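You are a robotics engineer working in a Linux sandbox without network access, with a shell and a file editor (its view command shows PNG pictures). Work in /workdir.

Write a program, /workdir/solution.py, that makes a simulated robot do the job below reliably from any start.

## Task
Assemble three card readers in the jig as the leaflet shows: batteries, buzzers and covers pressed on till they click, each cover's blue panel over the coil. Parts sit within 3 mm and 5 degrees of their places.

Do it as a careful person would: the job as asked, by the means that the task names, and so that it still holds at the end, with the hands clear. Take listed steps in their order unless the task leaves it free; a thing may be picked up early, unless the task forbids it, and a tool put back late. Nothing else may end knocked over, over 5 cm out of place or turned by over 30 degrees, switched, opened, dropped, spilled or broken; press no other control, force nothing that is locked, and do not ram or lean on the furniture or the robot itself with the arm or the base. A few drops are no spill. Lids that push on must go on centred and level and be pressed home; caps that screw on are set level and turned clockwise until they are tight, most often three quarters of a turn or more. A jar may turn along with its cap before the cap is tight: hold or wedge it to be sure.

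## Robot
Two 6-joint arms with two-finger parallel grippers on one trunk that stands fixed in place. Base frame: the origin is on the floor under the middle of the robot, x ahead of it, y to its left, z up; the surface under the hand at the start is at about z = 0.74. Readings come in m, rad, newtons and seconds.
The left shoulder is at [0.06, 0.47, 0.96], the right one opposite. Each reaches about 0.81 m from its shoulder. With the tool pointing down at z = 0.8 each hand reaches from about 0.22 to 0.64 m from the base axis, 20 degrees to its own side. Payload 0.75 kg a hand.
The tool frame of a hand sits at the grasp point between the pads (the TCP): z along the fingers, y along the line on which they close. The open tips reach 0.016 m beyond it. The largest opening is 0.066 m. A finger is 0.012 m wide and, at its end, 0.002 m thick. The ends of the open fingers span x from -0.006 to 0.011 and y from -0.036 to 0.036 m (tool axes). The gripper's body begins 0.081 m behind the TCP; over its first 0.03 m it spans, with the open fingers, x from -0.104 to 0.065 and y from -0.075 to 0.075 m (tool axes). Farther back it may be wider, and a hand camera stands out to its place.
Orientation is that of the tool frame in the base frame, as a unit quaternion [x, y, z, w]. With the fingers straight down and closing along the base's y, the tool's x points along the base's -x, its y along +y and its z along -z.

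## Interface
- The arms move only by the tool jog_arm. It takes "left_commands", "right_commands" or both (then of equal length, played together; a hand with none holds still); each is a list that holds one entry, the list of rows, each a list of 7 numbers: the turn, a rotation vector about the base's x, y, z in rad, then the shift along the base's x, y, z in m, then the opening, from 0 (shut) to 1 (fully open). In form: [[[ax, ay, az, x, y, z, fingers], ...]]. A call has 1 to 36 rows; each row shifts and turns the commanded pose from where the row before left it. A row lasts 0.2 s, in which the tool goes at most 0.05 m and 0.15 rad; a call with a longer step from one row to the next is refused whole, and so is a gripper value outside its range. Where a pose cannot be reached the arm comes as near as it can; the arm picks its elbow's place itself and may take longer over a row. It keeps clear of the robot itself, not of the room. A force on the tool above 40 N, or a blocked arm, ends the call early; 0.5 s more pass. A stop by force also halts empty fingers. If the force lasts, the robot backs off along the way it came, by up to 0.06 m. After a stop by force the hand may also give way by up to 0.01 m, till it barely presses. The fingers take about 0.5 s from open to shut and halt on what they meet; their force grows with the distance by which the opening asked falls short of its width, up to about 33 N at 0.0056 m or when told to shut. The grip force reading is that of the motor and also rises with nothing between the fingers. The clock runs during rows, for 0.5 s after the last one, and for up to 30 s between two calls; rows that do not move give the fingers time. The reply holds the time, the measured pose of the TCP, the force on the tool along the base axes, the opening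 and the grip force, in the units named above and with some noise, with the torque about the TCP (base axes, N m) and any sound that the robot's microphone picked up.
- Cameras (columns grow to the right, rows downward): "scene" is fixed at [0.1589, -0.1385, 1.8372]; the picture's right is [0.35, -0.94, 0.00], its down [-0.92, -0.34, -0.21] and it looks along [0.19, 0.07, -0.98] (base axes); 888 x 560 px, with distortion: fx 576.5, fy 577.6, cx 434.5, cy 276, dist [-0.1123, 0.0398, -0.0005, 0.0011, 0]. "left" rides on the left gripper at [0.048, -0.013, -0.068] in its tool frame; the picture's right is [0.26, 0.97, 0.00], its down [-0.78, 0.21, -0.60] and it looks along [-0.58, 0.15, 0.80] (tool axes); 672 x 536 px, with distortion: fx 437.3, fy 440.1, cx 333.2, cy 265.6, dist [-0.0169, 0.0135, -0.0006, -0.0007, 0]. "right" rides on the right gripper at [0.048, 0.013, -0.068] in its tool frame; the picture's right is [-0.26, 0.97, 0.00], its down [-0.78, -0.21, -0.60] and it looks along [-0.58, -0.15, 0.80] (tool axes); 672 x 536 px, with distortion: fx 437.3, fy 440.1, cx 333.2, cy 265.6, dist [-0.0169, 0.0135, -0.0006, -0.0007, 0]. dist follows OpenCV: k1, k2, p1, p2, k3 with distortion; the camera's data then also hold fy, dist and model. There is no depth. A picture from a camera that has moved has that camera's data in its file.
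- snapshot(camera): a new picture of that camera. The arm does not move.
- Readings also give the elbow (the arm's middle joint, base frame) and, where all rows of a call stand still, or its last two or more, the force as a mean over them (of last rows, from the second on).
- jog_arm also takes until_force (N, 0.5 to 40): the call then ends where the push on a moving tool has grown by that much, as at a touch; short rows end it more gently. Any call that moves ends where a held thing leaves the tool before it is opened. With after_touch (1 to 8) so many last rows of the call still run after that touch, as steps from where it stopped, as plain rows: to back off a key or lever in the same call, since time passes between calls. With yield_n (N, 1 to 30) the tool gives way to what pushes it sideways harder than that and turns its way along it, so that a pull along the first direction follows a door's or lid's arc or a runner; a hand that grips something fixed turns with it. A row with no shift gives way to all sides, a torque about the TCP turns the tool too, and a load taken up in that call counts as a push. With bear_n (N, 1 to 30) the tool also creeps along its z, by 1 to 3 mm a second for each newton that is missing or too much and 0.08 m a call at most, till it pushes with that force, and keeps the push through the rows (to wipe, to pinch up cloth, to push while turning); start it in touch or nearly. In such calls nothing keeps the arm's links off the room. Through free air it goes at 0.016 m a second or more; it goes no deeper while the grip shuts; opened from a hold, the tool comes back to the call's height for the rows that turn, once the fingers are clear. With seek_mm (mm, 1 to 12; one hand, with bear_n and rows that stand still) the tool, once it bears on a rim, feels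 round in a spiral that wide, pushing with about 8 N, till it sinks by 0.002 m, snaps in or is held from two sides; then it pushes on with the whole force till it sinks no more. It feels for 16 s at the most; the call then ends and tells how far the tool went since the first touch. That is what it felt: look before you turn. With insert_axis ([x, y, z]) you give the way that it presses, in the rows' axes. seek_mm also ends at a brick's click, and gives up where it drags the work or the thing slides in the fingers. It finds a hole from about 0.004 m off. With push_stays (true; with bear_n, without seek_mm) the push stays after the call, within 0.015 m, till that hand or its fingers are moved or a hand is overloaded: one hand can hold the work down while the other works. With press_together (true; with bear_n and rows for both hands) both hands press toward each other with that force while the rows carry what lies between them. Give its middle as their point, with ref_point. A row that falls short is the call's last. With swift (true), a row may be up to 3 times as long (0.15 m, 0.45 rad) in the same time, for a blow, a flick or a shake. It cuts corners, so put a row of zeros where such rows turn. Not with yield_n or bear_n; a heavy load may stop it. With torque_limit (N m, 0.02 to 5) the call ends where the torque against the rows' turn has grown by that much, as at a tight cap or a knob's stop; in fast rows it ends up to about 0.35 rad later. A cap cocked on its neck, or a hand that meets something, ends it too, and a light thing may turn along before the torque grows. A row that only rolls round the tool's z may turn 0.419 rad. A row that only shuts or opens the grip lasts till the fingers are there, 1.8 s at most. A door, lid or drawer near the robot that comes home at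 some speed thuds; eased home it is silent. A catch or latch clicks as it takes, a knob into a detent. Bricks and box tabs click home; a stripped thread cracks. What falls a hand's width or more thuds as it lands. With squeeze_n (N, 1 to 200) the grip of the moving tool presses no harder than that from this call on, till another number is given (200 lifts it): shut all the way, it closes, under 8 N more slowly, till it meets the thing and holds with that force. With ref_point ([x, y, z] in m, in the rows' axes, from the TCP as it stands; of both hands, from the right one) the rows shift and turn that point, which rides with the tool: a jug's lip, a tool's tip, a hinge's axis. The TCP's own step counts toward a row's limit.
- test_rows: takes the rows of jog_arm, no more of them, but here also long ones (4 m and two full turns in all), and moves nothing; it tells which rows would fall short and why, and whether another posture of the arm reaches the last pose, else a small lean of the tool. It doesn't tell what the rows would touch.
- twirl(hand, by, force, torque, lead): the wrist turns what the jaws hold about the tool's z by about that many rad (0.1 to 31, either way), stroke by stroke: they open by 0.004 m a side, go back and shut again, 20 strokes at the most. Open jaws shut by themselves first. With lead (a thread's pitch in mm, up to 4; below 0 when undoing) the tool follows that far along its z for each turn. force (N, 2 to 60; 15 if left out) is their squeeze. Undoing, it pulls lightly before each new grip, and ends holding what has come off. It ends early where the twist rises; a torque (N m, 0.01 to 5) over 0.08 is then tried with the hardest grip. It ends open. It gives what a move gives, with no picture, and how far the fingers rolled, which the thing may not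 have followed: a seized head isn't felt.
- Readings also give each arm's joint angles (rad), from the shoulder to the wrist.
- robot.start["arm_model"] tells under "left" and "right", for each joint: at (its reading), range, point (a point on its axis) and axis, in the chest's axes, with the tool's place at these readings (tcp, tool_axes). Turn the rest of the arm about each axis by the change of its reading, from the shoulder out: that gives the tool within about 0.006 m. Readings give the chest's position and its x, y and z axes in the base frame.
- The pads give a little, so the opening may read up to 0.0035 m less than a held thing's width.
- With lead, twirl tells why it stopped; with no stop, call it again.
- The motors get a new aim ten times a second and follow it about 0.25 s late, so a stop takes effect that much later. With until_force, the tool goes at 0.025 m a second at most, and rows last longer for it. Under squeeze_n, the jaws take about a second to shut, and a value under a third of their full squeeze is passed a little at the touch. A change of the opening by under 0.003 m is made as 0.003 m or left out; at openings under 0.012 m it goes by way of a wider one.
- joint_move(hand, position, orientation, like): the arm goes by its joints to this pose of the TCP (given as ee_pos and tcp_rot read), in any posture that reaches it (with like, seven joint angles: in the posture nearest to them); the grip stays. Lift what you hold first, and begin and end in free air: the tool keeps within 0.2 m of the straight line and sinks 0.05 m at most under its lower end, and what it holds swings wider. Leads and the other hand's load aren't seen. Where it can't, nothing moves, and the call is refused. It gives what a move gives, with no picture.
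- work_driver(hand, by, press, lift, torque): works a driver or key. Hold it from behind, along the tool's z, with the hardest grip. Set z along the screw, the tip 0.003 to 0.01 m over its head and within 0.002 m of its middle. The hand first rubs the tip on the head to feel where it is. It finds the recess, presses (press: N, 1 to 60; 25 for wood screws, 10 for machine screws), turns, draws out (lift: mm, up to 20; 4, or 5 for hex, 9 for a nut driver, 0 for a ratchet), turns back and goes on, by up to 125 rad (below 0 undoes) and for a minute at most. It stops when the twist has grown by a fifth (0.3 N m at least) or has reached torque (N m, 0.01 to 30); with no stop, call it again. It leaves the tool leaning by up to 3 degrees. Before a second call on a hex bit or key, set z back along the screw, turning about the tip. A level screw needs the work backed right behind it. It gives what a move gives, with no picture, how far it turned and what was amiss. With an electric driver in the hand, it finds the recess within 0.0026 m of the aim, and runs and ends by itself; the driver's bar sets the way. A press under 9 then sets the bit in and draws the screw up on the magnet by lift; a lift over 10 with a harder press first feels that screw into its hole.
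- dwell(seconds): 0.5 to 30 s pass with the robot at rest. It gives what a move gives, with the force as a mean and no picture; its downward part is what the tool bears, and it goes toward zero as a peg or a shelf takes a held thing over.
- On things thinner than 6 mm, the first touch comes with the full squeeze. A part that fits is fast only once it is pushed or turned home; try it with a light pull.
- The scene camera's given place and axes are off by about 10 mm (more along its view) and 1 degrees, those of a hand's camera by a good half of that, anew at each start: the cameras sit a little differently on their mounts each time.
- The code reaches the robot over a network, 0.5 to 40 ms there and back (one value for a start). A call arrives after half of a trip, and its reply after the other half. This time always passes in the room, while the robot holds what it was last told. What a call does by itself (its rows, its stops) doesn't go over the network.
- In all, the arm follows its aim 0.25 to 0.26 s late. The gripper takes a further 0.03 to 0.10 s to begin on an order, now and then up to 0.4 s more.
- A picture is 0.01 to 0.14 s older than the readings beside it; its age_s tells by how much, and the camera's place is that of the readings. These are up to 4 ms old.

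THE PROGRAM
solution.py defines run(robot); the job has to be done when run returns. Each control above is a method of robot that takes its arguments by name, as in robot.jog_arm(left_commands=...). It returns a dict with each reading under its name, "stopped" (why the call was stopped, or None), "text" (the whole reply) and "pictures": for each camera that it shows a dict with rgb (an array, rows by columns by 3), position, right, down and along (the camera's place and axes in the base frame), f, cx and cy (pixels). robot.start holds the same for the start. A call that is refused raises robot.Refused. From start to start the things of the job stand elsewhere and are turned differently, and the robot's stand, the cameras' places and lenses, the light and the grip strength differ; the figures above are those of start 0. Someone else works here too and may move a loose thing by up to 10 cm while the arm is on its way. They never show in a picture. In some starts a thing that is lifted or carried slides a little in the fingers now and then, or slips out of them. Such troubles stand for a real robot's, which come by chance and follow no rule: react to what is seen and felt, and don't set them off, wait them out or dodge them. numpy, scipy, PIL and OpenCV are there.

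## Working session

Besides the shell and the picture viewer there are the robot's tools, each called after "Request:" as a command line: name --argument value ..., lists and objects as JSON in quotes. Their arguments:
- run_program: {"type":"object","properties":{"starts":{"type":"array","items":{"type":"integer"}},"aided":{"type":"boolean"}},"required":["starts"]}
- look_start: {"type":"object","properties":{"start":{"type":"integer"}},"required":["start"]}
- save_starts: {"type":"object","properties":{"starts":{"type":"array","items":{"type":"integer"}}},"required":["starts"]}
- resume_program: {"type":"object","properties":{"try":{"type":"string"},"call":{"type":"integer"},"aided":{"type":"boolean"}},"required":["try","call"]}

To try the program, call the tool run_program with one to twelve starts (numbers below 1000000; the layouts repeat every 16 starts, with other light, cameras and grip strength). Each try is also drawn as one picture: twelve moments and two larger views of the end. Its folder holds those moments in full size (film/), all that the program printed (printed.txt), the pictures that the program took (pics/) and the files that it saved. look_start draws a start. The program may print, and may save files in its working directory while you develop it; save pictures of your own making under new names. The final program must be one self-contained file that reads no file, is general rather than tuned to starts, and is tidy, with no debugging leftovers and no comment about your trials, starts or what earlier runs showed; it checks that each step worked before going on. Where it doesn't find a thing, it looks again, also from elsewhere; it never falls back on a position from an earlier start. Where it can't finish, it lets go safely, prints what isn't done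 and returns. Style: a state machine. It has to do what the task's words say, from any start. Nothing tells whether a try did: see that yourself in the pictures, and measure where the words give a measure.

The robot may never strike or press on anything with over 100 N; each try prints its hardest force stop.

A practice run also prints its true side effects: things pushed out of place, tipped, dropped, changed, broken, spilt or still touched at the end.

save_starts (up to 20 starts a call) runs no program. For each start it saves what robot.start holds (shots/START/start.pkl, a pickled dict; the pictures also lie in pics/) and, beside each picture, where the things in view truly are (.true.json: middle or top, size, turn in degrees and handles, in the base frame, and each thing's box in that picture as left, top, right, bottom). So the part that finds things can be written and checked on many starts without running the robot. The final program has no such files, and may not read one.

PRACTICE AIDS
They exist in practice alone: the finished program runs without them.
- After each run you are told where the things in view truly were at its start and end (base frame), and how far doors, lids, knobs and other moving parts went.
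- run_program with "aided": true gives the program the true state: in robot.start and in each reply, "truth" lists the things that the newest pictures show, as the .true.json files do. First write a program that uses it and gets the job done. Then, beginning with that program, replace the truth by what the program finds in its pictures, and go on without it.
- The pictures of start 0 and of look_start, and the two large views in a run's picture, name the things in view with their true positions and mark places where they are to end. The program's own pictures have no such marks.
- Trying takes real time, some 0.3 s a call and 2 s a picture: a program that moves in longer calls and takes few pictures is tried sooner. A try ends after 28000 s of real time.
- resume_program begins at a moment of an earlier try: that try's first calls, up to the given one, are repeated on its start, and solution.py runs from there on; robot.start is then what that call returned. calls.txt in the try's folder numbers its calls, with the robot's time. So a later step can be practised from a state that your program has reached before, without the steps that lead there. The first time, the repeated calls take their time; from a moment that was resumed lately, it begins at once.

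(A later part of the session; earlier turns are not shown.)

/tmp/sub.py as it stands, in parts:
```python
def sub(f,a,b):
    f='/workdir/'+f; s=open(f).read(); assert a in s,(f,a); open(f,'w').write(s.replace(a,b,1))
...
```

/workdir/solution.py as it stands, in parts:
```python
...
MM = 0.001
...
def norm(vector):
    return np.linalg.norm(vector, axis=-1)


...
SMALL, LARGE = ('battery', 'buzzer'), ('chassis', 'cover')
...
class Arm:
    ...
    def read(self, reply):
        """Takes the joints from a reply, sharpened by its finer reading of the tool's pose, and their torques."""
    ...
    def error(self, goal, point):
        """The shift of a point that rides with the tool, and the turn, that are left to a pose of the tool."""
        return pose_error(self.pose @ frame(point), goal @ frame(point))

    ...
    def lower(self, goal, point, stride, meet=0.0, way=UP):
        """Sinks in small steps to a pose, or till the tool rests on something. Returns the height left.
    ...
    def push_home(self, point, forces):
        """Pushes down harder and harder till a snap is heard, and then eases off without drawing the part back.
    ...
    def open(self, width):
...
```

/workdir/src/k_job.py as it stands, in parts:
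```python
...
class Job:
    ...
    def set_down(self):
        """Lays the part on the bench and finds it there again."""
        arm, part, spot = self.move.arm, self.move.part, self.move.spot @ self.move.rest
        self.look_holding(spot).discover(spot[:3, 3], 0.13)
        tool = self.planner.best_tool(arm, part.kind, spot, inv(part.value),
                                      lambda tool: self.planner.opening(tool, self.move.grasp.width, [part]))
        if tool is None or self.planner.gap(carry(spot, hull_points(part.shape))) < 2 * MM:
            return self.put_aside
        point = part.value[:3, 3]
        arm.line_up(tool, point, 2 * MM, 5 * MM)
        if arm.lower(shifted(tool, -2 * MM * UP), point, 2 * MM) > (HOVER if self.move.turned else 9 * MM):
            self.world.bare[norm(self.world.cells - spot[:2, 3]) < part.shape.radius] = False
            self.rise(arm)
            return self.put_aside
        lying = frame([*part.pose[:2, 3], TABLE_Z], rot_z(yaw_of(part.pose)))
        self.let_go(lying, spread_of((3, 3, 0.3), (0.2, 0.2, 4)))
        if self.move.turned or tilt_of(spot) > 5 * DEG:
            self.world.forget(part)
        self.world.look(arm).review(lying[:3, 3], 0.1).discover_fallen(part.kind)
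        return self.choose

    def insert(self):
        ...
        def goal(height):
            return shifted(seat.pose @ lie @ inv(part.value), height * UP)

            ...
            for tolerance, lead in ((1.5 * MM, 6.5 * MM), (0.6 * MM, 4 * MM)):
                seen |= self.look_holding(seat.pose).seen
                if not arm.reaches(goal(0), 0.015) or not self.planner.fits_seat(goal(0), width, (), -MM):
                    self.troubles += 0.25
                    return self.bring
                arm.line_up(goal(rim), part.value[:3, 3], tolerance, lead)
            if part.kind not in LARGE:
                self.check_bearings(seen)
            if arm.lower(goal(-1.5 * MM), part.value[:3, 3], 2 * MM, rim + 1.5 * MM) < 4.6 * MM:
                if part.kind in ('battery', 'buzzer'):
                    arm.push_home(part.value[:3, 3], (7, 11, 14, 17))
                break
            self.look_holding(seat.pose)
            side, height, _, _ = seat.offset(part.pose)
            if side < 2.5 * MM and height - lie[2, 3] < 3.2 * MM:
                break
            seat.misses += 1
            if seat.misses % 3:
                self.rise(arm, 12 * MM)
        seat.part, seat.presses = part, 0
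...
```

```bash
cd /workdir && python3 - <<'E'
exec(open('dev/sub.py').read())
sub('src/k_job.py','''            if arm.lower(goal(-1.5 * MM), part.value[:3, 3], 2 * MM, rim + 1.5 * MM) < 4.6 * MM:
                if part.kind in ('battery', 'buzzer'):
                    arm.push_home(part.value[:3, 3], (7, 11, 14, 17))
''','''            point = part.value[:3, 3]
            left = arm.lower(goal(-1.5 * MM), point, 2 * MM, rim + 1.5 * MM)
            if left < 4.6 * MM and norm(arm.error(goal(0), point)[:2]) < 4 * MM:
                if part.kind in SMALL:
                    arm.push_home(point, (7, 11, 14, 17))
''')
E
grep -n "^SMALL\|^LARGE\|SMALL, LARGE\|LARGE, SMALL" src/*.py; python3 build.py final; python3 dev/lint.py; awk 'length>120' solution.py | wc -l; grep -n "#" solution.py | grep -v "# ---" | cut -c1-170
```

```text
src/c_parts.py:6:SMALL, LARGE = ('battery', 'buzzer'), ('chassis', 'cover')
built 2590 lines
once: ['__str__']
attrs never read: set()
no docstring: ['jig_shape', 'chassis_shape', 'board_shape', 'prism', 'done', '__init__', '__init__', '__init__', '__init__', '__init__', '__init__']
2590 lines
0
242:# Part frames: x to the right, y toward the coil end, z up from the underside; mm.
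334:# The jig is searched for with whatever lies in its nests, and a part that has fallen over by its plain outline.
526:# Lightness, redness and blueness as log ratios to the bench's colour: means, then spreads.
706:        # In the shade a buzzer shows few of its edges; its bright dot makes up for them.
901:# A sinking arm draws in more finely than it reaches out, so it comes down at this slant from beyond its goal.
904:# Per joint: N m/rad; then in rad the reading less the aim in a forward turn, the play that friction leaves from there
905:# to a backward turn, without load and what the arm's weight adds, and how far the readings may be off.
914:# The joints whose torque shows how much of their play is open: the torque in a forward turn, and rad per N m.
1596:# Where a part is gripped, in mm: (yaw of the hand, width) pairs, places along it, lowest tip, rolls in degrees.
1612:# How a part that lay askew may be let go: its slant in degrees, its height in mm, and the cost of that.
2169:    # Getting about
2248:    # States
2402:            # Closing in two steps keeps a board from riding up the finger that meets it first.
```

```bash
cd /workdir && cat src/a_geo.py src/b_shape.py src/c_parts.py src/d_view.py
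```

```text
"""Assembles three card readers in the jig: chassis, boards, batteries, buzzers and covers, in that order.

The hands' cameras find each thing by its colours and measure it by fitting its shape to the picture's edges. One
Kalman filter takes in all of these fits, and so learns the errors of the arms and cameras along with the poses of the
things. A planner picks arm, grasp and, where a part is out of one arm's reach, a spot on the bench to hand it over.
The state machine, class Job at the end of this file, checks each step by sight, grip width and the click's sound.
"""
import cv2
import numpy as np
from scipy.spatial import ConvexHull
from scipy.spatial.transform import Rotation

MM = 0.001
DEG = np.pi / 180
TABLE_Z = 0.74
UP = np.array([0.0, 0.0, 1.0])


# ---------------------------------------------------------------- geometry

def spin(vector):
    return cv2.Rodrigues(np.array(vector, float))[0]


def rot_x(angle):
    return spin([angle, 0, 0])


def rot_y(angle):
    return spin([0, angle, 0])


def rot_z(angle):
    return spin([0, 0, angle])


def turn_of(matrix):
    return Rotation.from_matrix(matrix[:3, :3]).as_rotvec()


def frame(position=(0, 0, 0), rotation=None):
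    pose = np.eye(4)
    pose[:3, 3] = position
    if rotation is not None:
        pose[:3, :3] = rotation
    return pose


def adjoint(pose):
    """Takes a small step (shift, turn) from the pose's own frame to its parent's."""
    rotation = pose[:3, :3]
    return np.block([[rotation, np.cross(pose[:3, 3], rotation.T).T], [np.zeros((3, 3)), rotation]])


def inv(pose):
    return frame(-pose[:3, :3].T @ pose[:3, 3], pose[:3, :3].T)


def carry(pose, points):
    return np.asarray(points) @ pose[:3, :3].T + pose[:3, 3]


def step(six):
    return frame(six[:3], spin(six[3:]))


def six_of(pose):
    return np.r_[pose[:3, 3], turn_of(pose)]


def pose_error(pose, goal):
    """The shift and the turn, in the parent's axes, that take a pose to a goal."""
    return np.r_[goal[:3, 3] - pose[:3, 3], turn_of(goal[:3, :3] @ pose[:3, :3].T)]


def shifted(pose, shift):
    return frame(pose[:3, 3] + shift, pose[:3, :3])


def levelled(pose):
    return frame(pose[:3, 3], rot_z(yaw_of(pose)))


def spread_of(shift, turn):
    """Six standard deviations from millimetres and degrees, each given as one number or three."""
    return np.r_[np.broadcast_to(shift, 3) * MM, np.broadcast_to(turn, 3) * DEG]


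def yaw_of(pose):
    return np.arctan2(pose[1, 0] - pose[0, 1], pose[0, 0] + pose[1, 1])


def tilt_of(pose):
    return np.arccos(np.clip(pose[2, 2], -1, 1))


def wrap(angle, period=2 * np.pi):
    return (angle + period / 2) % period - period / 2


def norm(vector):
    return np.linalg.norm(vector, axis=-1)


def unit(vector):
    return vector / np.maximum(norm(vector), 1e-12)[..., None]


# ------------------------------------------------------------------ shapes

PAINTS = {
    'table': (170, 142, 118), 'grey': (152, 152, 158), 'gold': (175, 140, 60), 'white': (225, 222, 220),
    'navy': (62, 80, 135), 'blue': (72, 115, 180), 'sky': (115, 175, 222), 'yellow': (215, 190, 45),
    'green': (155, 170, 110), 'pale': (185, 192, 165), 'black': (48, 46, 48), 'finger': (48, 46, 46),
    'any': (128, 128, 128), 'shade': (120, 120, 126), 'dot': (175, 140, 60), 'gloss': (48, 46, 48),
}
PAINT_INDEX = {name: i for i, name in enumerate(PAINTS)}
PAINT_RGB = np.array(list(PAINTS.values()), float)


def rect(x0, x1, y0, y1):
    return np.array([[x0, y0], [x1, y0], [x1, y1], [x0, y1]], float)


def rounded(x0, x1, y0, y1, radius, steps=4):
    centres = rect(x0 + radius, x1 - radius, y0 + radius, y1 - radius)
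    angles = np.pi * (1 + np.arange(4)[:, None] / 2 + np.linspace(0, 0.5, steps + 1))
    return (centres[:, None] + radius * np.stack([np.cos(angles), np.sin(angles)], -1)).reshape(-1, 2)


def circle(x, y, radius, steps=24):
    angles = np.arange(steps) * 2 * np.pi / steps
    return np.c_[x + radius * np.cos(angles), y + radius * np.sin(angles)]


class Shape:
    """A union of convex prisms, given in mm, with the edges that a camera can see."""

    def __init__(self):
        self.planes, self.paints, self.edges, self.sides, self.corners = [], [], [], [], []

    def prism(self, paint, outline, z0, z1, top=None, edges=True, flat=False):
        count = len(outline)
        low = np.c_[outline, np.full(count, z0)] * MM
        high = np.c_[outline if top is None else top, np.full(count, z1)] * MM
        low_next, high_next = np.roll(low, -1, 0), np.roll(high, -1, 0)
        walls = unit(np.cross(low_next - low + high_next - high, high - low))
        self.planes.append(np.vstack([np.c_[walls, (walls * low).sum(1)], [*UP, z1 * MM], [*-UP, -z0 * MM]]))
        self.paints.append(PAINT_INDEX[paint])
        self.corners.append(np.vstack([low, high]))
        if edges:
            ups = np.tile(UP, (count, 1))
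            self.edges.append(np.stack([high, high_next], 1))
            self.sides.append(np.stack([walls, ups], 1))
            if not flat:
                self.edges += [np.stack([low, low_next], 1), np.stack([low, high], 1)]
                self.sides += [np.stack([walls, -ups], 1), np.stack([walls, np.roll(walls, 1, 0)], 1)]
        return self

    def box(self, paint, x0, x1, y0, y1, z0, z1):
        return self.prism(paint, rect(*sorted((x0, x1)), *sorted((y0, y1))), z0, z1)

    def wall(self, paint, x0, x1, y0, y1, z0, z1, slope, cuts):
        """A box whose top `slope` mm are drawn in by `cuts` on its four sides."""
        outer = np.array([x0, x1, y0, y1], float)
        inner = outer + np.array(cuts) * np.sign([x1 - x0, x0 - x1, y1 - y0, y0 - y1])
        outlines = [rect(*sorted(o[:2]), *sorted(o[2:])) for o in (outer, inner)]
        return self.prism(paint, outlines[0], z0, z1 - slope).prism(paint, outlines[0], z1 - slope, z1, outlines[1])

    def mark(self, paint, outline, z):
        return self.prism(paint, outline, z - 0.02, z + 0.03, flat=True)

    def done(self):
        self.starts = np.cumsum([0] + [len(p) for p in self.planes[:-1]])
        self.solid_of = np.repeat(np.arange(len(self.planes)), [len(p) for p in self.planes])
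        self.planes = np.vstack(self.planes).astype(np.float32)
        self.paints = np.array(self.paints)
        self.edges, self.sides = np.vstack(self.edges), np.vstack(self.sides)
        corners = np.vstack(self.corners)
        self.low, self.high = corners.min(0), corners.max(0)
        self.middle, self.radius = (self.low + self.high) / 2, norm(self.high - self.low) / 2
        return self

    def turned(self, rotation):
        """The pose of the shape turned about its middle."""
        return frame(self.middle - rotation @ self.middle, rotation)

    def resting(self, rotation):
        """The same, with its lowest point at the height of zero."""
        return shifted(self.turned(rotation), -self.heights(self.turned(rotation)).min() * UP)

    def heights(self, pose):
        return carry(pose, np.vstack(self.corners))[:, 2]

    def distance(self, points, enough=0.02):
        """The least distance of some points from the shape, below zero inside it; never too great."""
        outside = norm(points - np.clip(points, self.low, self.high))
        near = points[outside < enough]
        if len(near) == 0:
            return outside.min()
        heights = self.planes[:, :3] @ near.T - self.planes[:, 3:]
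        return min(np.maximum.reduceat(heights, self.starts).min(), enough)

    def cast(self, origin, rays):
        """Depth, paint and normal of the first hit of each ray; the depth is infinite at a miss."""
        depth, paint, normal = np.full(len(rays), np.inf), np.zeros(len(rays), int), np.zeros((len(rays), 3))
        with np.errstate(divide='ignore', invalid='ignore'):
            a, b = (self.low - origin) / rays, (self.high - origin) / rays
            near = np.flatnonzero(np.minimum(a, b).max(1) <= np.maximum(a, b).min(1))
            if len(near) == 0:
                return depth, paint, normal
            rate = self.planes[:, :3] @ rays[near].T.astype(np.float32)
            reach = (self.planes[:, 3] - self.planes[:, :3] @ origin).astype(np.float32)[:, None] / rate
        entering = np.where(rate < 0, reach, np.float32(-9))
        leaving = np.where(rate >= 0, reach, np.float32(9))
        ends = np.r_[self.starts[1:], len(self.planes)]
        enter = np.array([entering[a:b].max(0) for a, b in zip(self.starts, ends)])
        leave = np.array([leaving[a:b].min(0) for a, b in zip(self.starts, ends)])
        enter[~((enter <= leave) & (leave > 0))] = np.inf
        solid = enter.argmin(0)
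        entering[self.solid_of[:, None] != solid] = -99
        depth[near] = np.maximum(enter.min(0), 0)
        paint[near] = self.paints[solid]
        normal[near] = self.planes[entering.argmax(0), :3]
        return depth, paint, normal

    def outline(self, eye, spacing):
        """Points on the creases and silhouettes that face `eye`, and the edges' directions there."""
        facing = np.einsum('esk,ek->es', self.sides, eye - self.edges.mean(1)) > 0
        crease = (self.sides[:, 0] * self.sides[:, 1]).sum(1) < np.cos(25 * DEG)
        shown = np.flatnonzero((facing[:, 0] != facing[:, 1]) | (facing.all(1) & crease))
        lengths = norm(self.edges[shown, 1] - self.edges[shown, 0])
        counts = np.diff(np.floor(np.r_[0, np.cumsum(lengths)] / spacing)).astype(int)
        edge = np.repeat(shown, counts)
        rank = np.arange(len(edge)) - np.repeat(np.cumsum(counts) - counts, counts)
        start, span = self.edges[edge, 0], self.edges[edge, 1] - self.edges[edge, 0]
        return start + ((rank + 0.5) / np.repeat(counts, counts))[:, None] * span, unit(span)


# ------------------------------------------------------------------- parts

# Part frames: x to the right, y toward the coil end, z up from the underside; mm.

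SMALL, LARGE = ('battery', 'buzzer'), ('chassis', 'cover')
NEST_PITCH = 90
PAD_TOP = 17


def jig_shape(masked=False):
    shape = Shape().wall('blue', -135, 135, -75, 75, 0, 12, 1, (1, 1, 1, 1))
    for x in (-NEST_PITCH, 0, NEST_PITCH):
        shape.box('white', x - 20, x + 20, -46, 46, 12, PAD_TOP)
        if masked:
            shape.box('any', x - 27, x + 27, -56, 56, 12, 32)
        shape.wall('yellow', x - 5, x + 5, -61.9, -49.9, 12, 23, 2.5, (1.5,) * 4)
        for a in (-1, 1):
            for b in (-1, 1):
                shape.wall('white', x + a * 27.6, x + a * 32.6, b * 40, b * 61.6, 12, 23, 2.8, (1.7,) * 4)
                shape.wall('white', x + a * 14, x + a * 32.6, b * 56.6, b * 61.6, 12, 23, 2.8, (1.7,) * 4)
    return shape.done()


def chassis_shape():
    shape, rim = Shape(), rounded(-27, 27, -56, 56, 4)
    shape.prism('grey', np.vstack([[[-27, -49], [27, -49]], rim[10:]]), 0.3, 8.9)
    shape.prism('grey', np.vstack([rim[:5], [[-6.1, -56], [-6.1, -49], [-27, -49]]]), 0.3, 8.9)
    shape.prism('grey', np.vstack([rim[5:10], [[27, -49], [6.1, -49], [6.1, -56]]]), 0.3, 8.9)
    shape.box('grey', -15.85, 15.85, -1.85, 45.9, 8.9, 11.9)
    tall, low = (8.9, 18, 1.7, (0.95,) * 4), (8.9, 13.9, 1.5, (0.72,) * 4)
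    shape.wall('grey', -24.4, 24.4, 50.65, 53.4, *tall).wall('grey', -24.4, -21.65, 38, 53.4, *tall)
    shape.wall('grey', 11.65, 24.4, 34.65, 53.4, *tall)
    for k in (-1, 1):
        shape.wall('grey', k * 21.65, k * 24.4, -9.4, 2.85, *tall).wall('grey', k * 10.1, k * 24.4, -9.4, -6.65, *tall)
        shape.wall('grey', -12.5 + k * 9.6, -12.5 + k * 11.7, -48.8, -11.4, *low)
        shape.wall('grey', -24.2, -0.8, -30.1 + k * 16.6, -30.1 + k * 18.7, *low)
        shape.wall('grey', k * 12.15, k * 24.4, -53.4, -50.4, 8.9, 14.4, 1.5, (0.9,) * 4)
        shape.mark('gold', rect(-15.5, -9.5, -32.1 + k * 11, -28.1 + k * 11), 8.9)
    shape.prism('grey', circle(12.5, -32.05, 10.85), 8.9, 14.1).mark('shade', circle(12.5, -32.05, 8.4), 14.1)
    return shape.done()


def board_shape(rim=0.0):
    def oval(a, b):
        ring = circle(0, 0, 1)
        return np.sign(ring) * np.abs(ring) ** 0.78 * [a, b] + [-4.75, 14.35]

    shape = Shape()
    for paint, z0, z1, cut in (('gloss', 0, 2.8, 0.7), ('green', 2.8, 4.4, rim)):
        shape.box(paint, cut - 21, 21 - cut, cut - 28, 12 - cut, z0, z1)
        shape.box(paint, cut - 21, 11.05 - cut, 12 - cut, 28 - cut, z0, z1)
    shape.prism('black', oval(13.35, 10.25), 4.4, 10.3).mark('pale', oval(10.15, 7.1), 10.3)
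    shape.box('black', -12.2, -3.45, -18.4, -9.5, 4.4, 6.2).box('black', 9.5, 16.45, -0.5, 4.5, 4.4, 5.7)
    return shape.box('black', 7.2, 12.9, -20.9, -16.9, 4.4, 5.8).done()


def battery_shape():
    body = rect(-9, 9, -16, 16)
    return Shape().prism('sky', rect(-7.8, 7.8, -14.8, 14.8), 0, 1.45, body).prism('sky', body, 1.45, 14).done()


def buzzer_shape():
    shape = Shape().prism('black', circle(0, 0, 7, 32), 0, 1.5, circle(0, 0, 8, 32))
    return shape.prism('black', circle(0, 0, 8, 32), 1.5, 14).mark('dot', circle(0, 0, 1.7, 12), 14).done()


def cover_shape():
    shape = Shape().prism('white', rounded(-27, 27, -56, 56, 4), 0.2, 21)
    shape.mark('navy', rounded(-21.9, 21.9, 11.35, 51.2, 3.9), 21)
    for y in (-26, -30, -34, -38):
        shape.mark('black', rect(6.05, 19.05, y - 0.6, y + 0.6), 21)
    return shape.done()


def leaflet_shape():
    return Shape().prism('white', rect(-210, 210, -60, -55), 0.5, 295, rect(-210, 210, 19, 24)).done()


def finger_section(opening, back):
    """The outline of one finger, `back` mm behind its tip, in the tool's frame."""
    return rect(-1.53 - 0.36 * back, 8.5 + 0.2 * back, opening / 2 + 0.1 * back, opening / 2 + 1.67 + 0.43 * back)


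def fingers_shape(opening):
    shape = Shape()
    for side in (1, -1):
        tip, middle, root = ((finger_section(opening / MM, back) * [1, side])[::side] for back in (0, 46, 66))
        shape.prism('finger', middle, -30, 16, tip).prism('finger', root, -50, -30, middle, edges=False)
    return shape.done()


SHAPES = {'jig': jig_shape(), 'leaflet': leaflet_shape(), 'chassis': chassis_shape(), 'board': board_shape(),
          'battery': battery_shape(), 'buzzer': buzzer_shape(), 'cover': cover_shape()}

# The jig is searched for with whatever lies in its nests, and a part that has fallen over by its plain outline.
SEARCH_SHAPES = {**SHAPES, 'jig': jig_shape(masked=True)}
TUMBLED_SHAPES = {**SHAPES, 'battery': Shape().box('sky', -9, 9, -16, 16, 0.2, 14.6).done(), 'board': board_shape(0.7)}


# ------------------------------------------------------------------ vision

CONTRAST = np.array([[0.33, 0.34, 0.33], [0.9, 0.0, -0.9], [-0.6, 1.2, -0.6]], np.float32)


class View:
    """A picture with its lens. `pose` is the camera's frame (right, down, along) in the base frame."""

    def __init__(self, picture):
        self.rgb = np.ascontiguousarray(picture['rgb'])
        self.size = np.array(self.rgb.shape[1::-1])
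        self.focal = np.array([picture['f'], picture.get('fy', picture['f'])])
        self.centre = np.array([picture['cx'], picture['cy']])
        self.dist = np.array(picture.get('dist', np.zeros(5)), float)
        axes = np.array([picture['right'], picture['down'], picture['along']]).T
        self.given = frame(picture['position'], Rotation.from_matrix(axes).as_matrix())
        self.pose = self.given
        smooth = cv2.GaussianBlur(self.rgb.astype(np.float32), (0, 0), 0.7)
        self.tones = smooth @ CONTRAST.T * np.float32(130 / max(np.percentile(smooth[::4, ::4].mean(2), 70), 40))

    def pixels(self, points):
        """Pixels of points given in the camera's frame."""
        flat = np.clip(points[..., :2] / np.maximum(points[..., 2:], 1e-4), -1.3, 1.3)
        x, y = flat[..., 0], flat[..., 1]
        k1, k2, p1, p2, k3 = self.dist
        r2 = x * x + y * y
        gain = 1 + r2 * (k1 + r2 * (k2 + r2 * k3))
        bent = np.stack([x * gain + 2 * p1 * x * y + p2 * (r2 + 2 * x * x),
                         y * gain + p1 * (r2 + 2 * y * y) + 2 * p2 * x * y], -1)
        return bent * self.focal + self.centre

    def inside(self, pixels, border=0):
        return ((pixels >= border) & (pixels <= self.size - 1 - border)).all(-1)


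def first_hits(scene, rays):
    """Casts camera rays into a scene: a list of (shape, its pose in the camera's frame)."""
    depth, paint = np.full(len(rays), np.inf), np.zeros(len(rays), int)
    normal, owner = np.zeros((len(rays), 3)), np.full(len(rays), -1)
    for number, (shape, pose) in enumerate(scene):
        d, p, n = shape.cast(inv(pose)[:3, 3], rays @ pose[:3, :3])
        closer = d < depth
        depth[closer], paint[closer], owner[closer] = d[closer], p[closer], number
        normal[closer] = n[closer] @ pose[:3, :3].T
    return depth, paint, normal, owner


class Outline:
    """Points on the visible edges of one shape of a scene, with the change of tone expected across each."""

    def __init__(self, view, scene, number, pitch=6.0, margin=5.0):
        shape, pose = scene[number]
        eye = inv(pose)[:3, 3]
        distance = max(norm(np.clip(eye, shape.low, shape.high) - eye), 0.05)
        points, tangents = shape.outline(eye, pitch * distance / view.focal[0])
        seen = carry(pose, points)
        keep = (seen[:, 2] > 0.015) & view.inside(view.pixels(seen), 4)
        points, tangents, seen = points[keep], tangents[keep], seen[keep]
        across = np.c_[self.normals(view, pose, points, tangents) / view.focal, np.zeros(len(points))]
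        rays = seen / seen[:, 2:]
        hits = first_hits(scene, np.vstack([rays - 0.6 * across, rays + 0.6 * across]))
        depth, paint, normal, owner = (a.reshape(2, len(points), *a.shape[1:]) for a in hits)
        up = view.pose[2, :3]
        normal[owner < 0] = up
        tone = PAINT_RGB[paint] * (0.74 + 0.26 * (normal @ up))[..., None]
        with np.errstate(invalid='ignore'):
            drop = np.nan_to_num(depth - depth.min(0), posinf=1.0)
        tone *= np.where(drop > 0.002, 0.88, 1.0)[..., None]
        change = (tone[1] - tone[0]) @ CONTRAST.T
        slack = 0.0006 + 0.006 * seen[:, 2]
        keep = (depth.min(0) > seen[:, 2] - 2 * slack) & (norm(change) > 8)
        keep &= ((owner == number) & (np.abs(depth - seen[:, 2]) < 2 * slack)).any(0)
        others = [item for k, item in enumerate(scene) if k != number]
        if others and margin:
            for offset in ((1, 0), (-1, 0), (0, 1), (0, -1)):
                near = first_hits(others, rays[keep] + np.r_[margin * np.array(offset) / view.focal, 0])[0]
                keep[keep] = near > seen[keep, 2] - 0.004
        self.points, self.tangents, self.change = points[keep], tangents[keep], change[keep]
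        self.open_air, self.dot = (owner < 0).any(0)[keep], (paint == PAINT_INDEX['dot']).any(0)[keep]

    @staticmethod
    def normals(view, pose, points, tangents):
        way = unit(view.pixels(carry(pose, points + 1e-4 * tangents)) - view.pixels(carry(pose, points)))
        return np.c_[way[:, 1], -way[:, 0]]

    def responses(self, view, pose, reach):
        """How well the picture shows each edge at whole pixel offsets across it."""
        pixels = view.pixels(carry(pose, self.points))
        normals = self.normals(view, pose, self.points, self.tangents)
        offsets = np.arange(-reach - 2, reach + 3)
        grid = pixels[:, None] + offsets[:, None] * normals[:, None]
        sideways = np.c_[-normals[:, 1], normals[:, 0]][:, None]
        profile = sum(cv2.remap(view.tones, (grid + k * sideways).astype(np.float32), None, cv2.INTER_LINEAR,
                                borderMode=cv2.BORDER_REPLICATE) for k in (-1.5, 0, 1.5)) / 3
        slope = (profile[:, 2:] - profile[:, :-2]) / 2
        agreement = (slope * unit(self.change)[:, None]).sum(-1)
        response = np.maximum(agreement, 0) * np.sqrt(np.maximum(agreement, 0) / (norm(slope) + 1e-6))
        return pixels, normals, response

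    def match(self, view, pose, reach):
        """The nearest fitting edge of the picture for each point: pixels, normals and weights."""
        if len(self.points) == 0:
            return np.zeros((0, 2)), np.zeros((0, 2)), np.zeros(0)
        pixels, normals, response = self.responses(view, pose, reach)
        before, here, after = response[:, :-2], response[:, 1:-1], response[:, 2:]
        offsets = np.arange(-reach, reach + 1)
        expected = np.clip(0.22 * norm(self.change), 4, 25)[:, None]
        merit = np.minimum(here / expected, 1 + 0.15 * here / expected) * ((here >= before) & (here > after))
        best = (merit * np.exp(-0.5 * (offsets / (0.8 * reach)) ** 2)).argmax(1)
        rows = np.arange(len(best))
        a, b, c = before[rows, best], here[rows, best], after[rows, best]
        offset = offsets[best] + np.clip(0.5 * (a - c) / np.minimum(a - 2 * b + c, -1e-6), -0.5, 0.5)
        weight = np.clip((b - 1.5) / 8, 0, 1) * np.clip(merit[rows, best] * 2 - 0.3, 0, 1)
        return pixels + offset[:, None] * normals, normals, weight


def edge_terms(view, pose, points, found, normals):
    """Distances in pixels from projected points to their edges, and their rates for a step in the shape's frame."""
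    seen = carry(pose, points)
    miss = ((view.pixels(seen) - found) * normals).sum(1)
    pull = normals * view.focal / seen[:, 2:]
    pull = np.c_[pull, -(pull * seen[:, :2]).sum(1) / seen[:, 2]] @ pose[:3, :3]
    return miss, np.c_[pull, np.cross(points, pull)]
```

```bash
cd /workdir && cat src/e_kin.py src/f_find.py src/g_fit.py
```

```text
# -------------------------------------------------------------- kinematics

UPPER_ARM = np.array([0.0596, 0.0, 0.3])
FOREARM, HAND_LENGTH = 0.3, 0.1997
UPPER_LENGTH, UPPER_BEND = norm(UPPER_ARM), np.arctan2(UPPER_ARM[0], UPPER_ARM[2])
JOINT_SLOTS = [0, 1, 3, 4, 5, 6]
JOINT_SIGNS = {'left': np.array([-1, 1, 1, -1, 1, -1]), 'right': np.ones(6)}
JOINT_LOW = np.array([-3.0, -1.75, 0.44, -2.9, 0.3, -2.98])
JOINT_HIGH = np.array([3.0, 1.195, 2.7, 2.9, 2.13, 2.98])
AIM_LOW = np.array([-3.04, -1.79, 0.28, -2.94, 0.15, -3.04])
AIM_HIGH = np.array([3.04, 1.218, 2.76, 2.96, 2.19, 3.04])


class Kinematics:
    """One arm: waist, shoulder, elbow and a spherical wrist."""

    def __init__(self, shoulder):
        self.shoulder = np.array(shoulder, float)

    def links(self, joints):
        """The tool's pose, and a point on and the direction of each joint's axis."""
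        waist = rot_z(joints[0])
        upper, fore = waist @ rot_y(joints[1]), waist @ rot_y(joints[1] + joints[2])
        hand = fore @ rot_z(joints[3]) @ rot_y(joints[4])
        elbow = self.shoulder + upper @ UPPER_ARM
        wrist = elbow + FOREARM * fore[:, 2]
        tool = frame(wrist + HAND_LENGTH * hand[:, 2], hand @ rot_z(joints[5]))
        points = np.array([self.shoulder, self.shoulder, elbow, wrist, wrist, wrist])
        return tool, points, np.array([UP, waist[:, 1], waist[:, 1], fore[:, 2], hand[:, 1], hand[:, 2]])

    def tool(self, joints):
        return self.links(joints)[0]

    def jacobian(self, joints, point=None):
        """Velocity of a point that rides with the tool, and the tool's spin, per joint; base axes."""
        tool, points, axes = self.links(joints)
        return np.vstack([np.cross(axes, (tool[:3, 3] if point is None else point) - points).T, axes.T])

    def solve(self, poses):
        """The joints for one pose of the tool or many, elbow up; out of reach, the elbow is straight."""
        reach = poses[..., :3, 3] - HAND_LENGTH * poses[..., :3, 2] - self.shoulder
        waist = np.arctan2(reach[..., 1], reach[..., 0])
        cosine = (norm(reach) ** 2 - UPPER_LENGTH ** 2 - FOREARM ** 2) / (2 * UPPER_LENGTH * FOREARM)
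        bend = np.arccos(np.clip(cosine, -1, 1))
        lean = np.arctan2(norm(reach[..., :2]), reach[..., 2])
        lean = lean - np.arctan2(FOREARM * np.sin(bend), UPPER_LENGTH + FOREARM * np.cos(bend))
        around, down = waist[..., None], (lean + bend)[..., None]
        outward = np.cos(around) * poses[..., 0, :3] + np.sin(around) * poses[..., 1, :3]
        y = np.cos(around) * poses[..., 1, :3] - np.sin(around) * poses[..., 0, :3]
        x = np.cos(down) * outward - np.sin(down) * poses[..., 2, :3]
        z = np.sin(down) * outward + np.cos(down) * poses[..., 2, :3]
        return np.stack([waist, lean - UPPER_BEND, bend + UPPER_BEND, np.arctan2(y[..., 2], x[..., 2]),
                         np.arccos(np.clip(z[..., 2], -1, 1)), np.arctan2(z[..., 1], -z[..., 0])], -1)


def hand_down(yaw=0.0, pitch=0.0, roll=0.0):
    """Fingers down and the camera toward -x; leaned so that they point toward +x by `pitch`, then rolled and turned."""
    return rot_z(yaw) @ rot_x(roll) @ rot_y(np.pi - pitch)


# ------------------------------------------------------- finding by colour

# Lightness, redness and blueness as log ratios to the bench's colour: means, then spreads.
COLOURS = {
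    'table': ((-0.08, 0.0, 0.0), (0.25, 0.045, 0.05)),
    'grey': ((-0.12, -0.14, 0.19), (0.28, 0.04, 0.045)),
    'white': ((0.38, -0.12, 0.145), (0.14, 0.04, 0.04)),
    'navy': ((-0.44, -0.34, 0.53), (0.25, 0.08, 0.09)),
    'blue': ((-0.26, -0.48, 0.53), (0.26, 0.08, 0.08)),
    'sky': ((0.08, -0.54, 0.36), (0.26, 0.1, 0.07)),
    'yellow': ((0.1, 0.02, -0.7), (0.35, 0.08, 0.3)),
    'green': ((0.2, -0.17, -0.04), (0.2, 0.05, 0.07)),
    'black': ((-0.93, -0.1, 0.13), (0.28, 0.06, 0.09)),
}
LOOKS_LIKE = {'grey': ['grey'], 'shade': ['grey'], 'white': ['white', 'grey'], 'gold': ['yellow', 'table'],
              'navy': ['navy', 'blue'], 'blue': ['blue', 'navy'], 'sky': ['sky'], 'yellow': ['yellow'],
              'green': ['green'], 'pale': ['green'], 'black': ['black'], 'gloss': ['black', 'grey'],
              'dot': ['yellow', 'table']}
KEY_PAINT = {'jig': 'blue', 'chassis': 'grey', 'board': 'green', 'battery': 'sky', 'buzzer': 'black', 'cover': 'white'}
UNDERSIDE_PAINT = {'chassis': 'grey', 'board': 'gloss', 'cover': 'white'}
CELL = {'jig': 4 * MM, 'chassis': 2 * MM, 'board': 1.5 * MM, 'battery': MM, 'buzzer': MM, 'cover': 2 * MM}
SEARCH_YAWS = {'jig': np.arange(-110, -69, 4) * DEG, 'battery': np.arange(0, 180, 12) * DEG, 'buzzer': [0.0],
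               **dict.fromkeys(('chassis', 'board', 'cover'), np.arange(0, 360, 10) * DEG)}


def colour_features(rgb):
    logs = np.log(cv2.GaussianBlur(rgb.astype(np.float32), (0, 0), 1.1) + 6)
    return np.dstack([logs[..., 1], logs[..., 0] - logs[..., 1], logs[..., 2] - logs[..., 1]])


def first_bench_colour(view):
    """The bench's colour under any colour cast: of what shows on its plane, it is most, and warmer than the rest."""
    plane = np.stack(np.meshgrid(np.linspace(0.25, 0.6, 50), np.linspace(-0.5, 0.5, 100), TABLE_Z), -1).reshape(-1, 3)
    pixels = view.pixels(carry(inv(view.pose), plane))
    columns, rows = np.round(pixels[view.inside(pixels)]).astype(int).T
    samples = colour_features(view.rgb)[rows, columns]
    samples = samples[samples[:, 0] > np.percentile(samples[:, 0], 80) - 0.5]
    order = np.argsort(samples[:, 1] - samples[:, 2])
    return np.median(samples[order[int(0.55 * len(order)):int(0.85 * len(order)) + 1]], 0)


def bench_colour(features, known):
    """The bench's colour in this picture if enough of it shows, else the known one."""
    samples = features[::3, ::3].reshape(-1, 3)
    wood = samples[(np.abs(samples - known) < [0.6, 0.07, 0.08]).all(1)]
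    if len(wood) < 0.12 * len(samples):
        return known
    return np.r_[np.percentile(wood[:, 0], 60), np.median(wood[:, 1:], 0)]


def colour_chances(features, bench):
    """For each colour class a map of how likely each pixel belongs to it."""
    relative = features - bench.astype(np.float32)
    odds = {}
    for name, (mean, spread) in COLOURS.items():
        square = cv2.transform(((relative - np.float32(mean)) / np.float32(spread)) ** 2, np.ones((1, 3), np.float32))
        odds[name] = (1 + square / 8) ** -5.5 / np.float32(np.prod(spread))
    total = sum(odds.values()) + np.float32(0.3)
    return {name: value / total for name, value in odds.items()}


def fill_shape(image, shape, pose, to_pixels, values=None):
    """Paints the solids of a shape into an image, from the lowest up."""
    points = carry(pose, np.vstack(shape.corners))
    bounds = np.cumsum([0] + [len(c) for c in shape.corners])
    pixels = np.round(np.clip(to_pixels(points), -3000, 3000) * 8).astype(np.int32)
    for k in np.argsort(np.maximum.reduceat(points[:, 2], bounds[:-1]), kind='stable'):
        hull = cv2.convexHull(pixels[bounds[k]:bounds[k + 1]])
        cv2.fillConvexPoly(image, hull, 1 if values is None else int(values[k]), 8, 3)
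    return image


class Plan:
    """A picture's colour classes, laid out on a level plane."""

    def __init__(self, view, low, high, z, cell):
        self.view, self.low, self.z, self.cell = view, np.array(low), z, cell
        xs, ys = (np.arange(a, b, cell) for a, b in zip(low, high))
        points = carry(inv(view.pose), np.dstack([*np.meshgrid(xs, ys), np.full((len(ys), len(xs)), z)]))
        self.grid = view.pixels(points).astype(np.float32)
        self.shown = (self.lay(view.clear, 0) > 0.9) & (points[..., 2] > 0.02)
        self.maps = {}

    def lay(self, image, outside):
        return cv2.remap(image, self.grid, None, cv2.INTER_LINEAR, borderValue=outside)

    def chance(self, classes):
        """+1 where the picture shows one of these classes, -1 where it shows another, 0 where it is hidden."""
        key = tuple(classes)
        if key not in self.maps:
            chance = sum(self.view.chances[name] * weight for name, weight in zip(classes, (1, 0.7)))
            self.maps[key] = (2 * self.lay(chance, 0) - 1) * self.shown
        return self.maps[key]

    def stencil(self, shape, pose, ground):
        """The parts of a shape's picture on this plane, centred on its origin: pairs of a chance map and a mask."""
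        eye, edge = self.view.pose[:3, 3], max(2, round(0.005 / self.cell))

        def to_cells(points):
            flat = eye + (points - eye) * ((self.z - eye[2]) / np.minimum(points[:, 2:] - eye[2], -0.01))
            return (flat[:, :2] - pose[:2, 3]) / self.cell

        half = int(min(np.abs(to_cells(carry(pose, np.vstack(shape.corners)))).max(), 70)) + edge + 2
        image = np.zeros((2 * half + 1,) * 2, np.uint8)
        fill_shape(image, shape, pose, lambda points: to_cells(points) + half, shape.paints + 1)
        body = (image > 0).astype(np.uint8)
        ring = cv2.dilate(body, np.ones((2 * edge + 1,) * 2, np.uint8)) > body
        groups = {}
        for name, classes in LOOKS_LIKE.items():
            groups[tuple(classes)] = groups.get(tuple(classes), False) | (image == PAINT_INDEX[name] + 1)
        return [(self.chance(classes), mask) for classes, mask in groups.items() if mask.any()] + [(ground, ring)], half

    def scores(self, shape, pose, ground, box):
        """How well the shape, turned as in `pose`, fits with its origin on each cell of a box of the plane."""
        parts, half = self.stencil(shape, pose, ground)
        total, weights = 0, 0
        for chance, mask in parts:
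            padded = np.pad(chance, half)[box[1]:box[3] + 2 * half, box[0]:box[2] + 2 * half]
            weight = mask.sum() ** 0.6
            total = total + weight / mask.sum() * cv2.matchTemplate(padded, mask.astype(np.float32), cv2.TM_CCORR)
            weights += weight
        return total / weights


def candidates(view, kind, low, high, rest, grounds, least):
    """Poses in an area, best first, at which the picture's colours fit a part that lies as `rest` says.

    It lies on one of these colours or, with none given, on any but its own."""
    shape, cell = SEARCH_SHAPES[kind], CELL[kind]
    top = shape.heights(rest)
    size = np.sort(shape.high - shape.low)
    plan = Plan(view, np.array(low) - size[2] / 2, np.array(high) + size[2] / 2, (top.min() + 2 * top.max()) / 3, cell)
    width = int(0.7 * size[1] / cell) | 1
    own = plan.chance(LOOKS_LIKE[(KEY_PAINT if rest[2, 2] > 0 else UNDERSIDE_PAINT)[kind]])
    dense, ground = cv2.blur(np.maximum(own, 0), (width, width)), plan.chance(grounds) if grounds else -own
    boxes, centres = cv2.connectedComponentsWithStats((dense > 0.15).astype(np.uint8))[2:]
    found = []
    for (x, y, w, h, _), centre in zip(boxes[1:], centres[1:]):
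        box = [max(x - width, 0), max(y - width, 0), min(x + w + width, dense.shape[1]),
               min(y + h + width, dense.shape[0])]
        turned = [frame(np.r_[plan.low + centre * cell, 0], rot_z(yaw)) @ rest for yaw in SEARCH_YAWS[kind]]
        scores = np.array([plan.scores(shape, pose, ground, box) for pose in turned])
        for _ in range(3):
            k, row, column = np.unravel_index(scores.argmax(), scores.shape)
            if scores[k, row, column] < least:
                break
            place = plan.low + (np.array([column, row]) + box[:2]) * cell
            if np.all((place > low) & (place < high)):
                found.append((-scores[k, row, column], frame(np.r_[place, rest[2, 3]], turned[k][:3, :3])))
            scores[:, max(row - width, 0):row + width + 1, max(column - width, 0):column + width + 1] = -1
    return [pose for _, pose in sorted(found, key=lambda item: item[0])]


# -------------------------------------------------------- fitting to edges

EDGE_NOISE = 1.2
SHAPE_ERROR = spread_of(0.15, 0.15)
RANDOM = np.random.default_rng(0)


class Fit:
    """A shape's pose in the camera's frame, fitted to a picture's edges under a prior about `expected`."""

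    def __init__(self, view, shape, others, start, expected, prior, reaches, open_air=False):
        pose, outline, stiffness = start, None, np.linalg.inv(prior)
        for number, reach in enumerate(reaches):
            if number % 2 == 0:
                outline = Outline(view, [(shape, pose)] + others, 0)
            found, normals, weight = outline.match(view, pose, reach)
            counted = outline.open_air if open_air else np.ones(len(weight), bool)
            for _ in range(4):
                miss, rates = edge_terms(view, pose, outline.points, found, normals)
                trust = counted * weight / (1 + (miss / (0.3 * reach)) ** 2) ** 1.5 / EDGE_NOISE ** 2
                self.information, away = rates.T @ (rates * trust[:, None]), six_of(inv(expected) @ pose)
                self.pull = self.information @ away - rates.T @ (trust * miss)
                pose = pose @ step(np.linalg.solve(self.information + stiffness, self.pull) - away)
        self.pose, self.count = pose, counted.sum()
        self.surprise = away @ stiffness @ away
        tolerance = np.maximum(EDGE_NOISE, 0.3 * MM * view.focal[0] / carry(pose, outline.points)[:, 2])
        plain = counted * np.minimum(norm(outline.change) / 40, 1)
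        shown = (np.abs(miss) < tolerance) & (weight > 0.1)
        self.quality = plain[shown].sum() / max(plain.sum(), 1)
        # In the shade a buzzer shows few of its edges; its bright dot makes up for them.
        facing = unit(pose[:3, 3]) @ pose[:3, 2] < -0.6
        dotted = facing and outline.dot.sum() > 1 and (shown & (weight > 0.5))[outline.dot].mean() > 0.7
        self.merit = self.quality * min(1, self.count / 25) + 0.25 * dotted - 0.003 * self.surprise


def likely_starts(view, outline, pose, prior, rates, spread):
    """Searches the prior by sampling for poses at which the outline meets many edges."""
    reach = int(min(3.5 * spread + 4, 110))
    response = outline.responses(view, pose, reach)[2]
    response = np.minimum(response / np.clip(0.22 * norm(outline.change), 4, 25)[:, None], 1).astype(np.float32)
    root, rows = np.linalg.cholesky(prior), np.arange(len(rates))
    samples, moves = 1.3 * RANDOM.normal(size=(2500, 6)), rates @ root
    for scale in (0.4, 0.2, 0.1, 0.05):
        width = max(1, min(round(0.6 * scale * spread), 8))
        soft = cv2.blur(cv2.dilate(response, np.ones((1, 2 * width + 1), np.uint8)), (2 * width + 1, 1))
        columns = np.clip(np.round(samples @ moves.T).astype(int) + reach + 1, 0, 2 * reach + 2)
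        scores = soft[rows, columns].mean(1) - 0.003 * (samples ** 2).sum(1)
        elite = samples[np.argsort(-scores)[:40]]
        samples = np.vstack([elite, np.repeat(elite, 25, 0) + scale * RANDOM.normal(size=(1000, 6))])
    distinct = []
    for sample in elite:
        if all(np.abs(moves @ (sample - other)).mean() > 3 for other in distinct):
            distinct.append(sample)
    return [pose @ step(root @ sample) for sample in distinct[:2]]


def fit_shape(view, shape, others, expected, prior):
    """The best fit of a shape near its expected pose, or None if too little of it shows."""
    outline = Outline(view, [(shape, expected)] + others, 0, pitch=9 if shape.radius > 0.03 else 5)
    if len(outline.points) < 8:
        return None
    pixels, normals, _ = outline.responses(view, expected, 0)
    rates = edge_terms(view, expected, outline.points, pixels, normals)[1]
    spread = np.sqrt(np.percentile(((rates @ prior) * rates).sum(1), 80))
    fits = [Fit(view, shape, others, expected, expected, prior, (np.clip(round(2 * spread), 4, 9), 4, 3))]
    if spread > 2 or fits[0].quality < 0.55:
        reaches = (10, 6, 4, 3, 3) if spread > 8 else (5, 4, 3)
        fits += [Fit(view, shape, others, start, expected, prior, reaches)
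                 for start in likely_starts(view, outline, expected, prior, rates, max(spread, 2))]
    return max(fits, key=lambda fit: fit.merit)


def colour_check(view, shape, others, pose):
    """The share of a shape that should show in a picture, and how well the colours there agree with it."""
    corners = carry(pose, np.vstack(shape.corners))
    flat = np.clip(corners[:, :2] / np.maximum(corners[:, 2:], 0.02), -1.3, 1.3)
    grid = np.meshgrid(*np.linspace(flat.min(0), flat.max(0), 24).T)
    rays = np.c_[grid[0].ravel(), grid[1].ravel(), np.ones(24 * 24)]
    depth, paint = first_hits([(shape, pose)], rays)[:2]
    pixels = view.pixels(rays)
    shown = (depth < first_hits(others, rays)[0]) & view.inside(pixels, 2)
    if shown.sum() < 4:
        return 0.0, 0.0
    columns, rows = np.round(pixels[shown]).astype(int).T
    agreement, worst = np.zeros(len(rows)), 1.0
    for name, classes in LOOKS_LIKE.items():
        painted = paint[shown] == PAINT_INDEX[name]
        agreement += painted * sum(view.chances[c][rows, columns] for c in classes)
        if painted.mean() > 0.15:
            worst = min(worst, agreement[painted].mean())
    return shown.sum() / np.isfinite(depth).sum(), min(agreement.mean(), worst + 0.35)


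def fit_fingers(view, shape, given):
    """The tool's pose in the camera's frame, from the dark outline of the open fingers."""
    light = cv2.GaussianBlur(view.rgb.max(2).astype(np.float32), (0, 0), 1.5)
    dark = np.clip((0.5 * np.percentile(light, 70) - light) / 15, -1, 1)[:400:4, ::4]

    def cover(pose):
        mask = fill_shape(np.zeros(dark.shape, np.uint8), shape, pose, lambda points: view.pixels(points) / 4)
        return dark[mask > 0].sum()

    pose = given
    for stride, counts in ((5 * MM, (3, 3, 6)), (2 * MM, (2, 2, 3))):
        shifts = np.stack(np.meshgrid(*(np.arange(-n, n + 1) for n in counts)), -1).reshape(-1, 3) * stride
        pose = max((shifted(pose, shift) for shift in shifts), key=cover)
    pose = Fit(view, shape, [], pose, pose, np.diag(spread_of(8, 0.05) ** 2), (20, 12, 8, 6), open_air=True).pose
    return Fit(view, shape, [], pose, given, np.diag(spread_of(10, 0.5) ** 2), (6, 4, 3, 3), open_air=True)


# ------------------------------------------------------------------ belief

def variance(spread):
    """A covariance from six standard deviations, or the covariance that is given."""
    return np.diag(spread ** 2) if spread.ndim == 1 else spread


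class Belief:
    """A Kalman filter over the joints' offsets, the cameras' mounts and the poses of all things."""

    def __init__(self):
        self.members, self.covariance = [], np.zeros((0, 0))

    def slot(self, member):
        return 6 * self.members.index(member) + np.arange(6)

    def reset(self, member, spread):
        if member not in self.members:
            self.members.append(member)
            self.covariance = np.pad(self.covariance, (0, 6))
        slot = self.slot(member)
        self.covariance[slot] = self.covariance[:, slot] = 0
        self.loosen(member, spread)

    def loosen(self, member, spread):
        slot = self.slot(member)
        self.covariance[np.ix_(slot, slot)] += variance(spread)

    def forget(self, member):
        slot = self.slot(member)
        self.covariance = np.delete(np.delete(self.covariance, slot, 0), slot, 1)
        self.members.remove(member)

    def matrix(self, rates):
        matrix = np.zeros((6, len(self.covariance)))
        for member, block in rates:
            matrix[:, self.slot(member)] += block
        return matrix

    def doubt(self, rates):
        matrix = self.matrix(rates)
        return matrix @ self.covariance @ matrix.T

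    def fuse(self, rates, information, pull, floor=SHAPE_ERROR):
        """Takes in a measurement of a pose that depends on the members by `rates`."""
        soften = np.linalg.inv(np.eye(6) + information * floor ** 2)
        information, pull, matrix = soften @ information, soften @ pull, self.matrix(rates)
        link = self.covariance @ matrix.T
        gain = link @ np.linalg.inv(np.eye(6) + information @ matrix @ link)
        self.covariance -= gain @ information @ link.T
        self.covariance = (self.covariance + self.covariance.T) / 2
        for member, change in zip(self.members, (gain @ pull).reshape(-1, 6)):
            member.value = member.value + change if member.value.ndim == 1 else member.value @ step(change)


class Body:
    """A frame whose pose in its parent's frame the belief keeps up to date."""

    def __init__(self, belief, pose, spread, parent=None):
        self.belief = belief
        self.put(pose, spread, parent)

    def put(self, pose, spread, parent=None):
        self.parent, self.value = parent, pose if parent is None else inv(parent.pose) @ pose
        self.belief.reset(self, spread)

    @property
    def pose(self):
        return self.value if self.parent is None else self.parent.pose @ self.value

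    def links(self, pose):
        """How a frame that rides with this one steps, for a step of each member that carries it."""
        own = [(self, adjoint(inv(pose) @ self.pose))]
        return own if self.parent is None else own + self.parent.links(pose)


class Thing(Body):
    """The jig or a part. Its parent is the arm that holds it or the thing that it sits in, if any."""

    def __init__(self, belief, kind, pose, spread):
        super().__init__(belief, pose, spread)
        self.kind, self.failures, self.fallen = kind, 0, False

    @property
    def tumbled(self):
        return self.pose[2, 2] < np.cos(45 * DEG)

    @property
    def shape(self):
        return (TUMBLED_SHAPES if self.tumbled else SHAPES)[self.kind]

    @property
    def middle(self):
        return carry(self.pose, self.shape.middle)

    @property
    def doubt(self):
        slot = self.belief.slot(self)[:2]
        return np.sqrt(self.belief.covariance[slot, slot].max())

    @property
    def level(self):
        return tilt_of(self.pose) < 8 * DEG

    @property
    def loose(self):
        return self.parent is None and self.kind not in ('jig', 'leaflet')
```

```bash
cd /workdir && cp solution.py final_044.py && md5sum solution.py && tail -3 solution.py
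```

```text
faa701191820406810f37f9e7a389955  solution.py

def run(robot):
    Job(robot).run()
```

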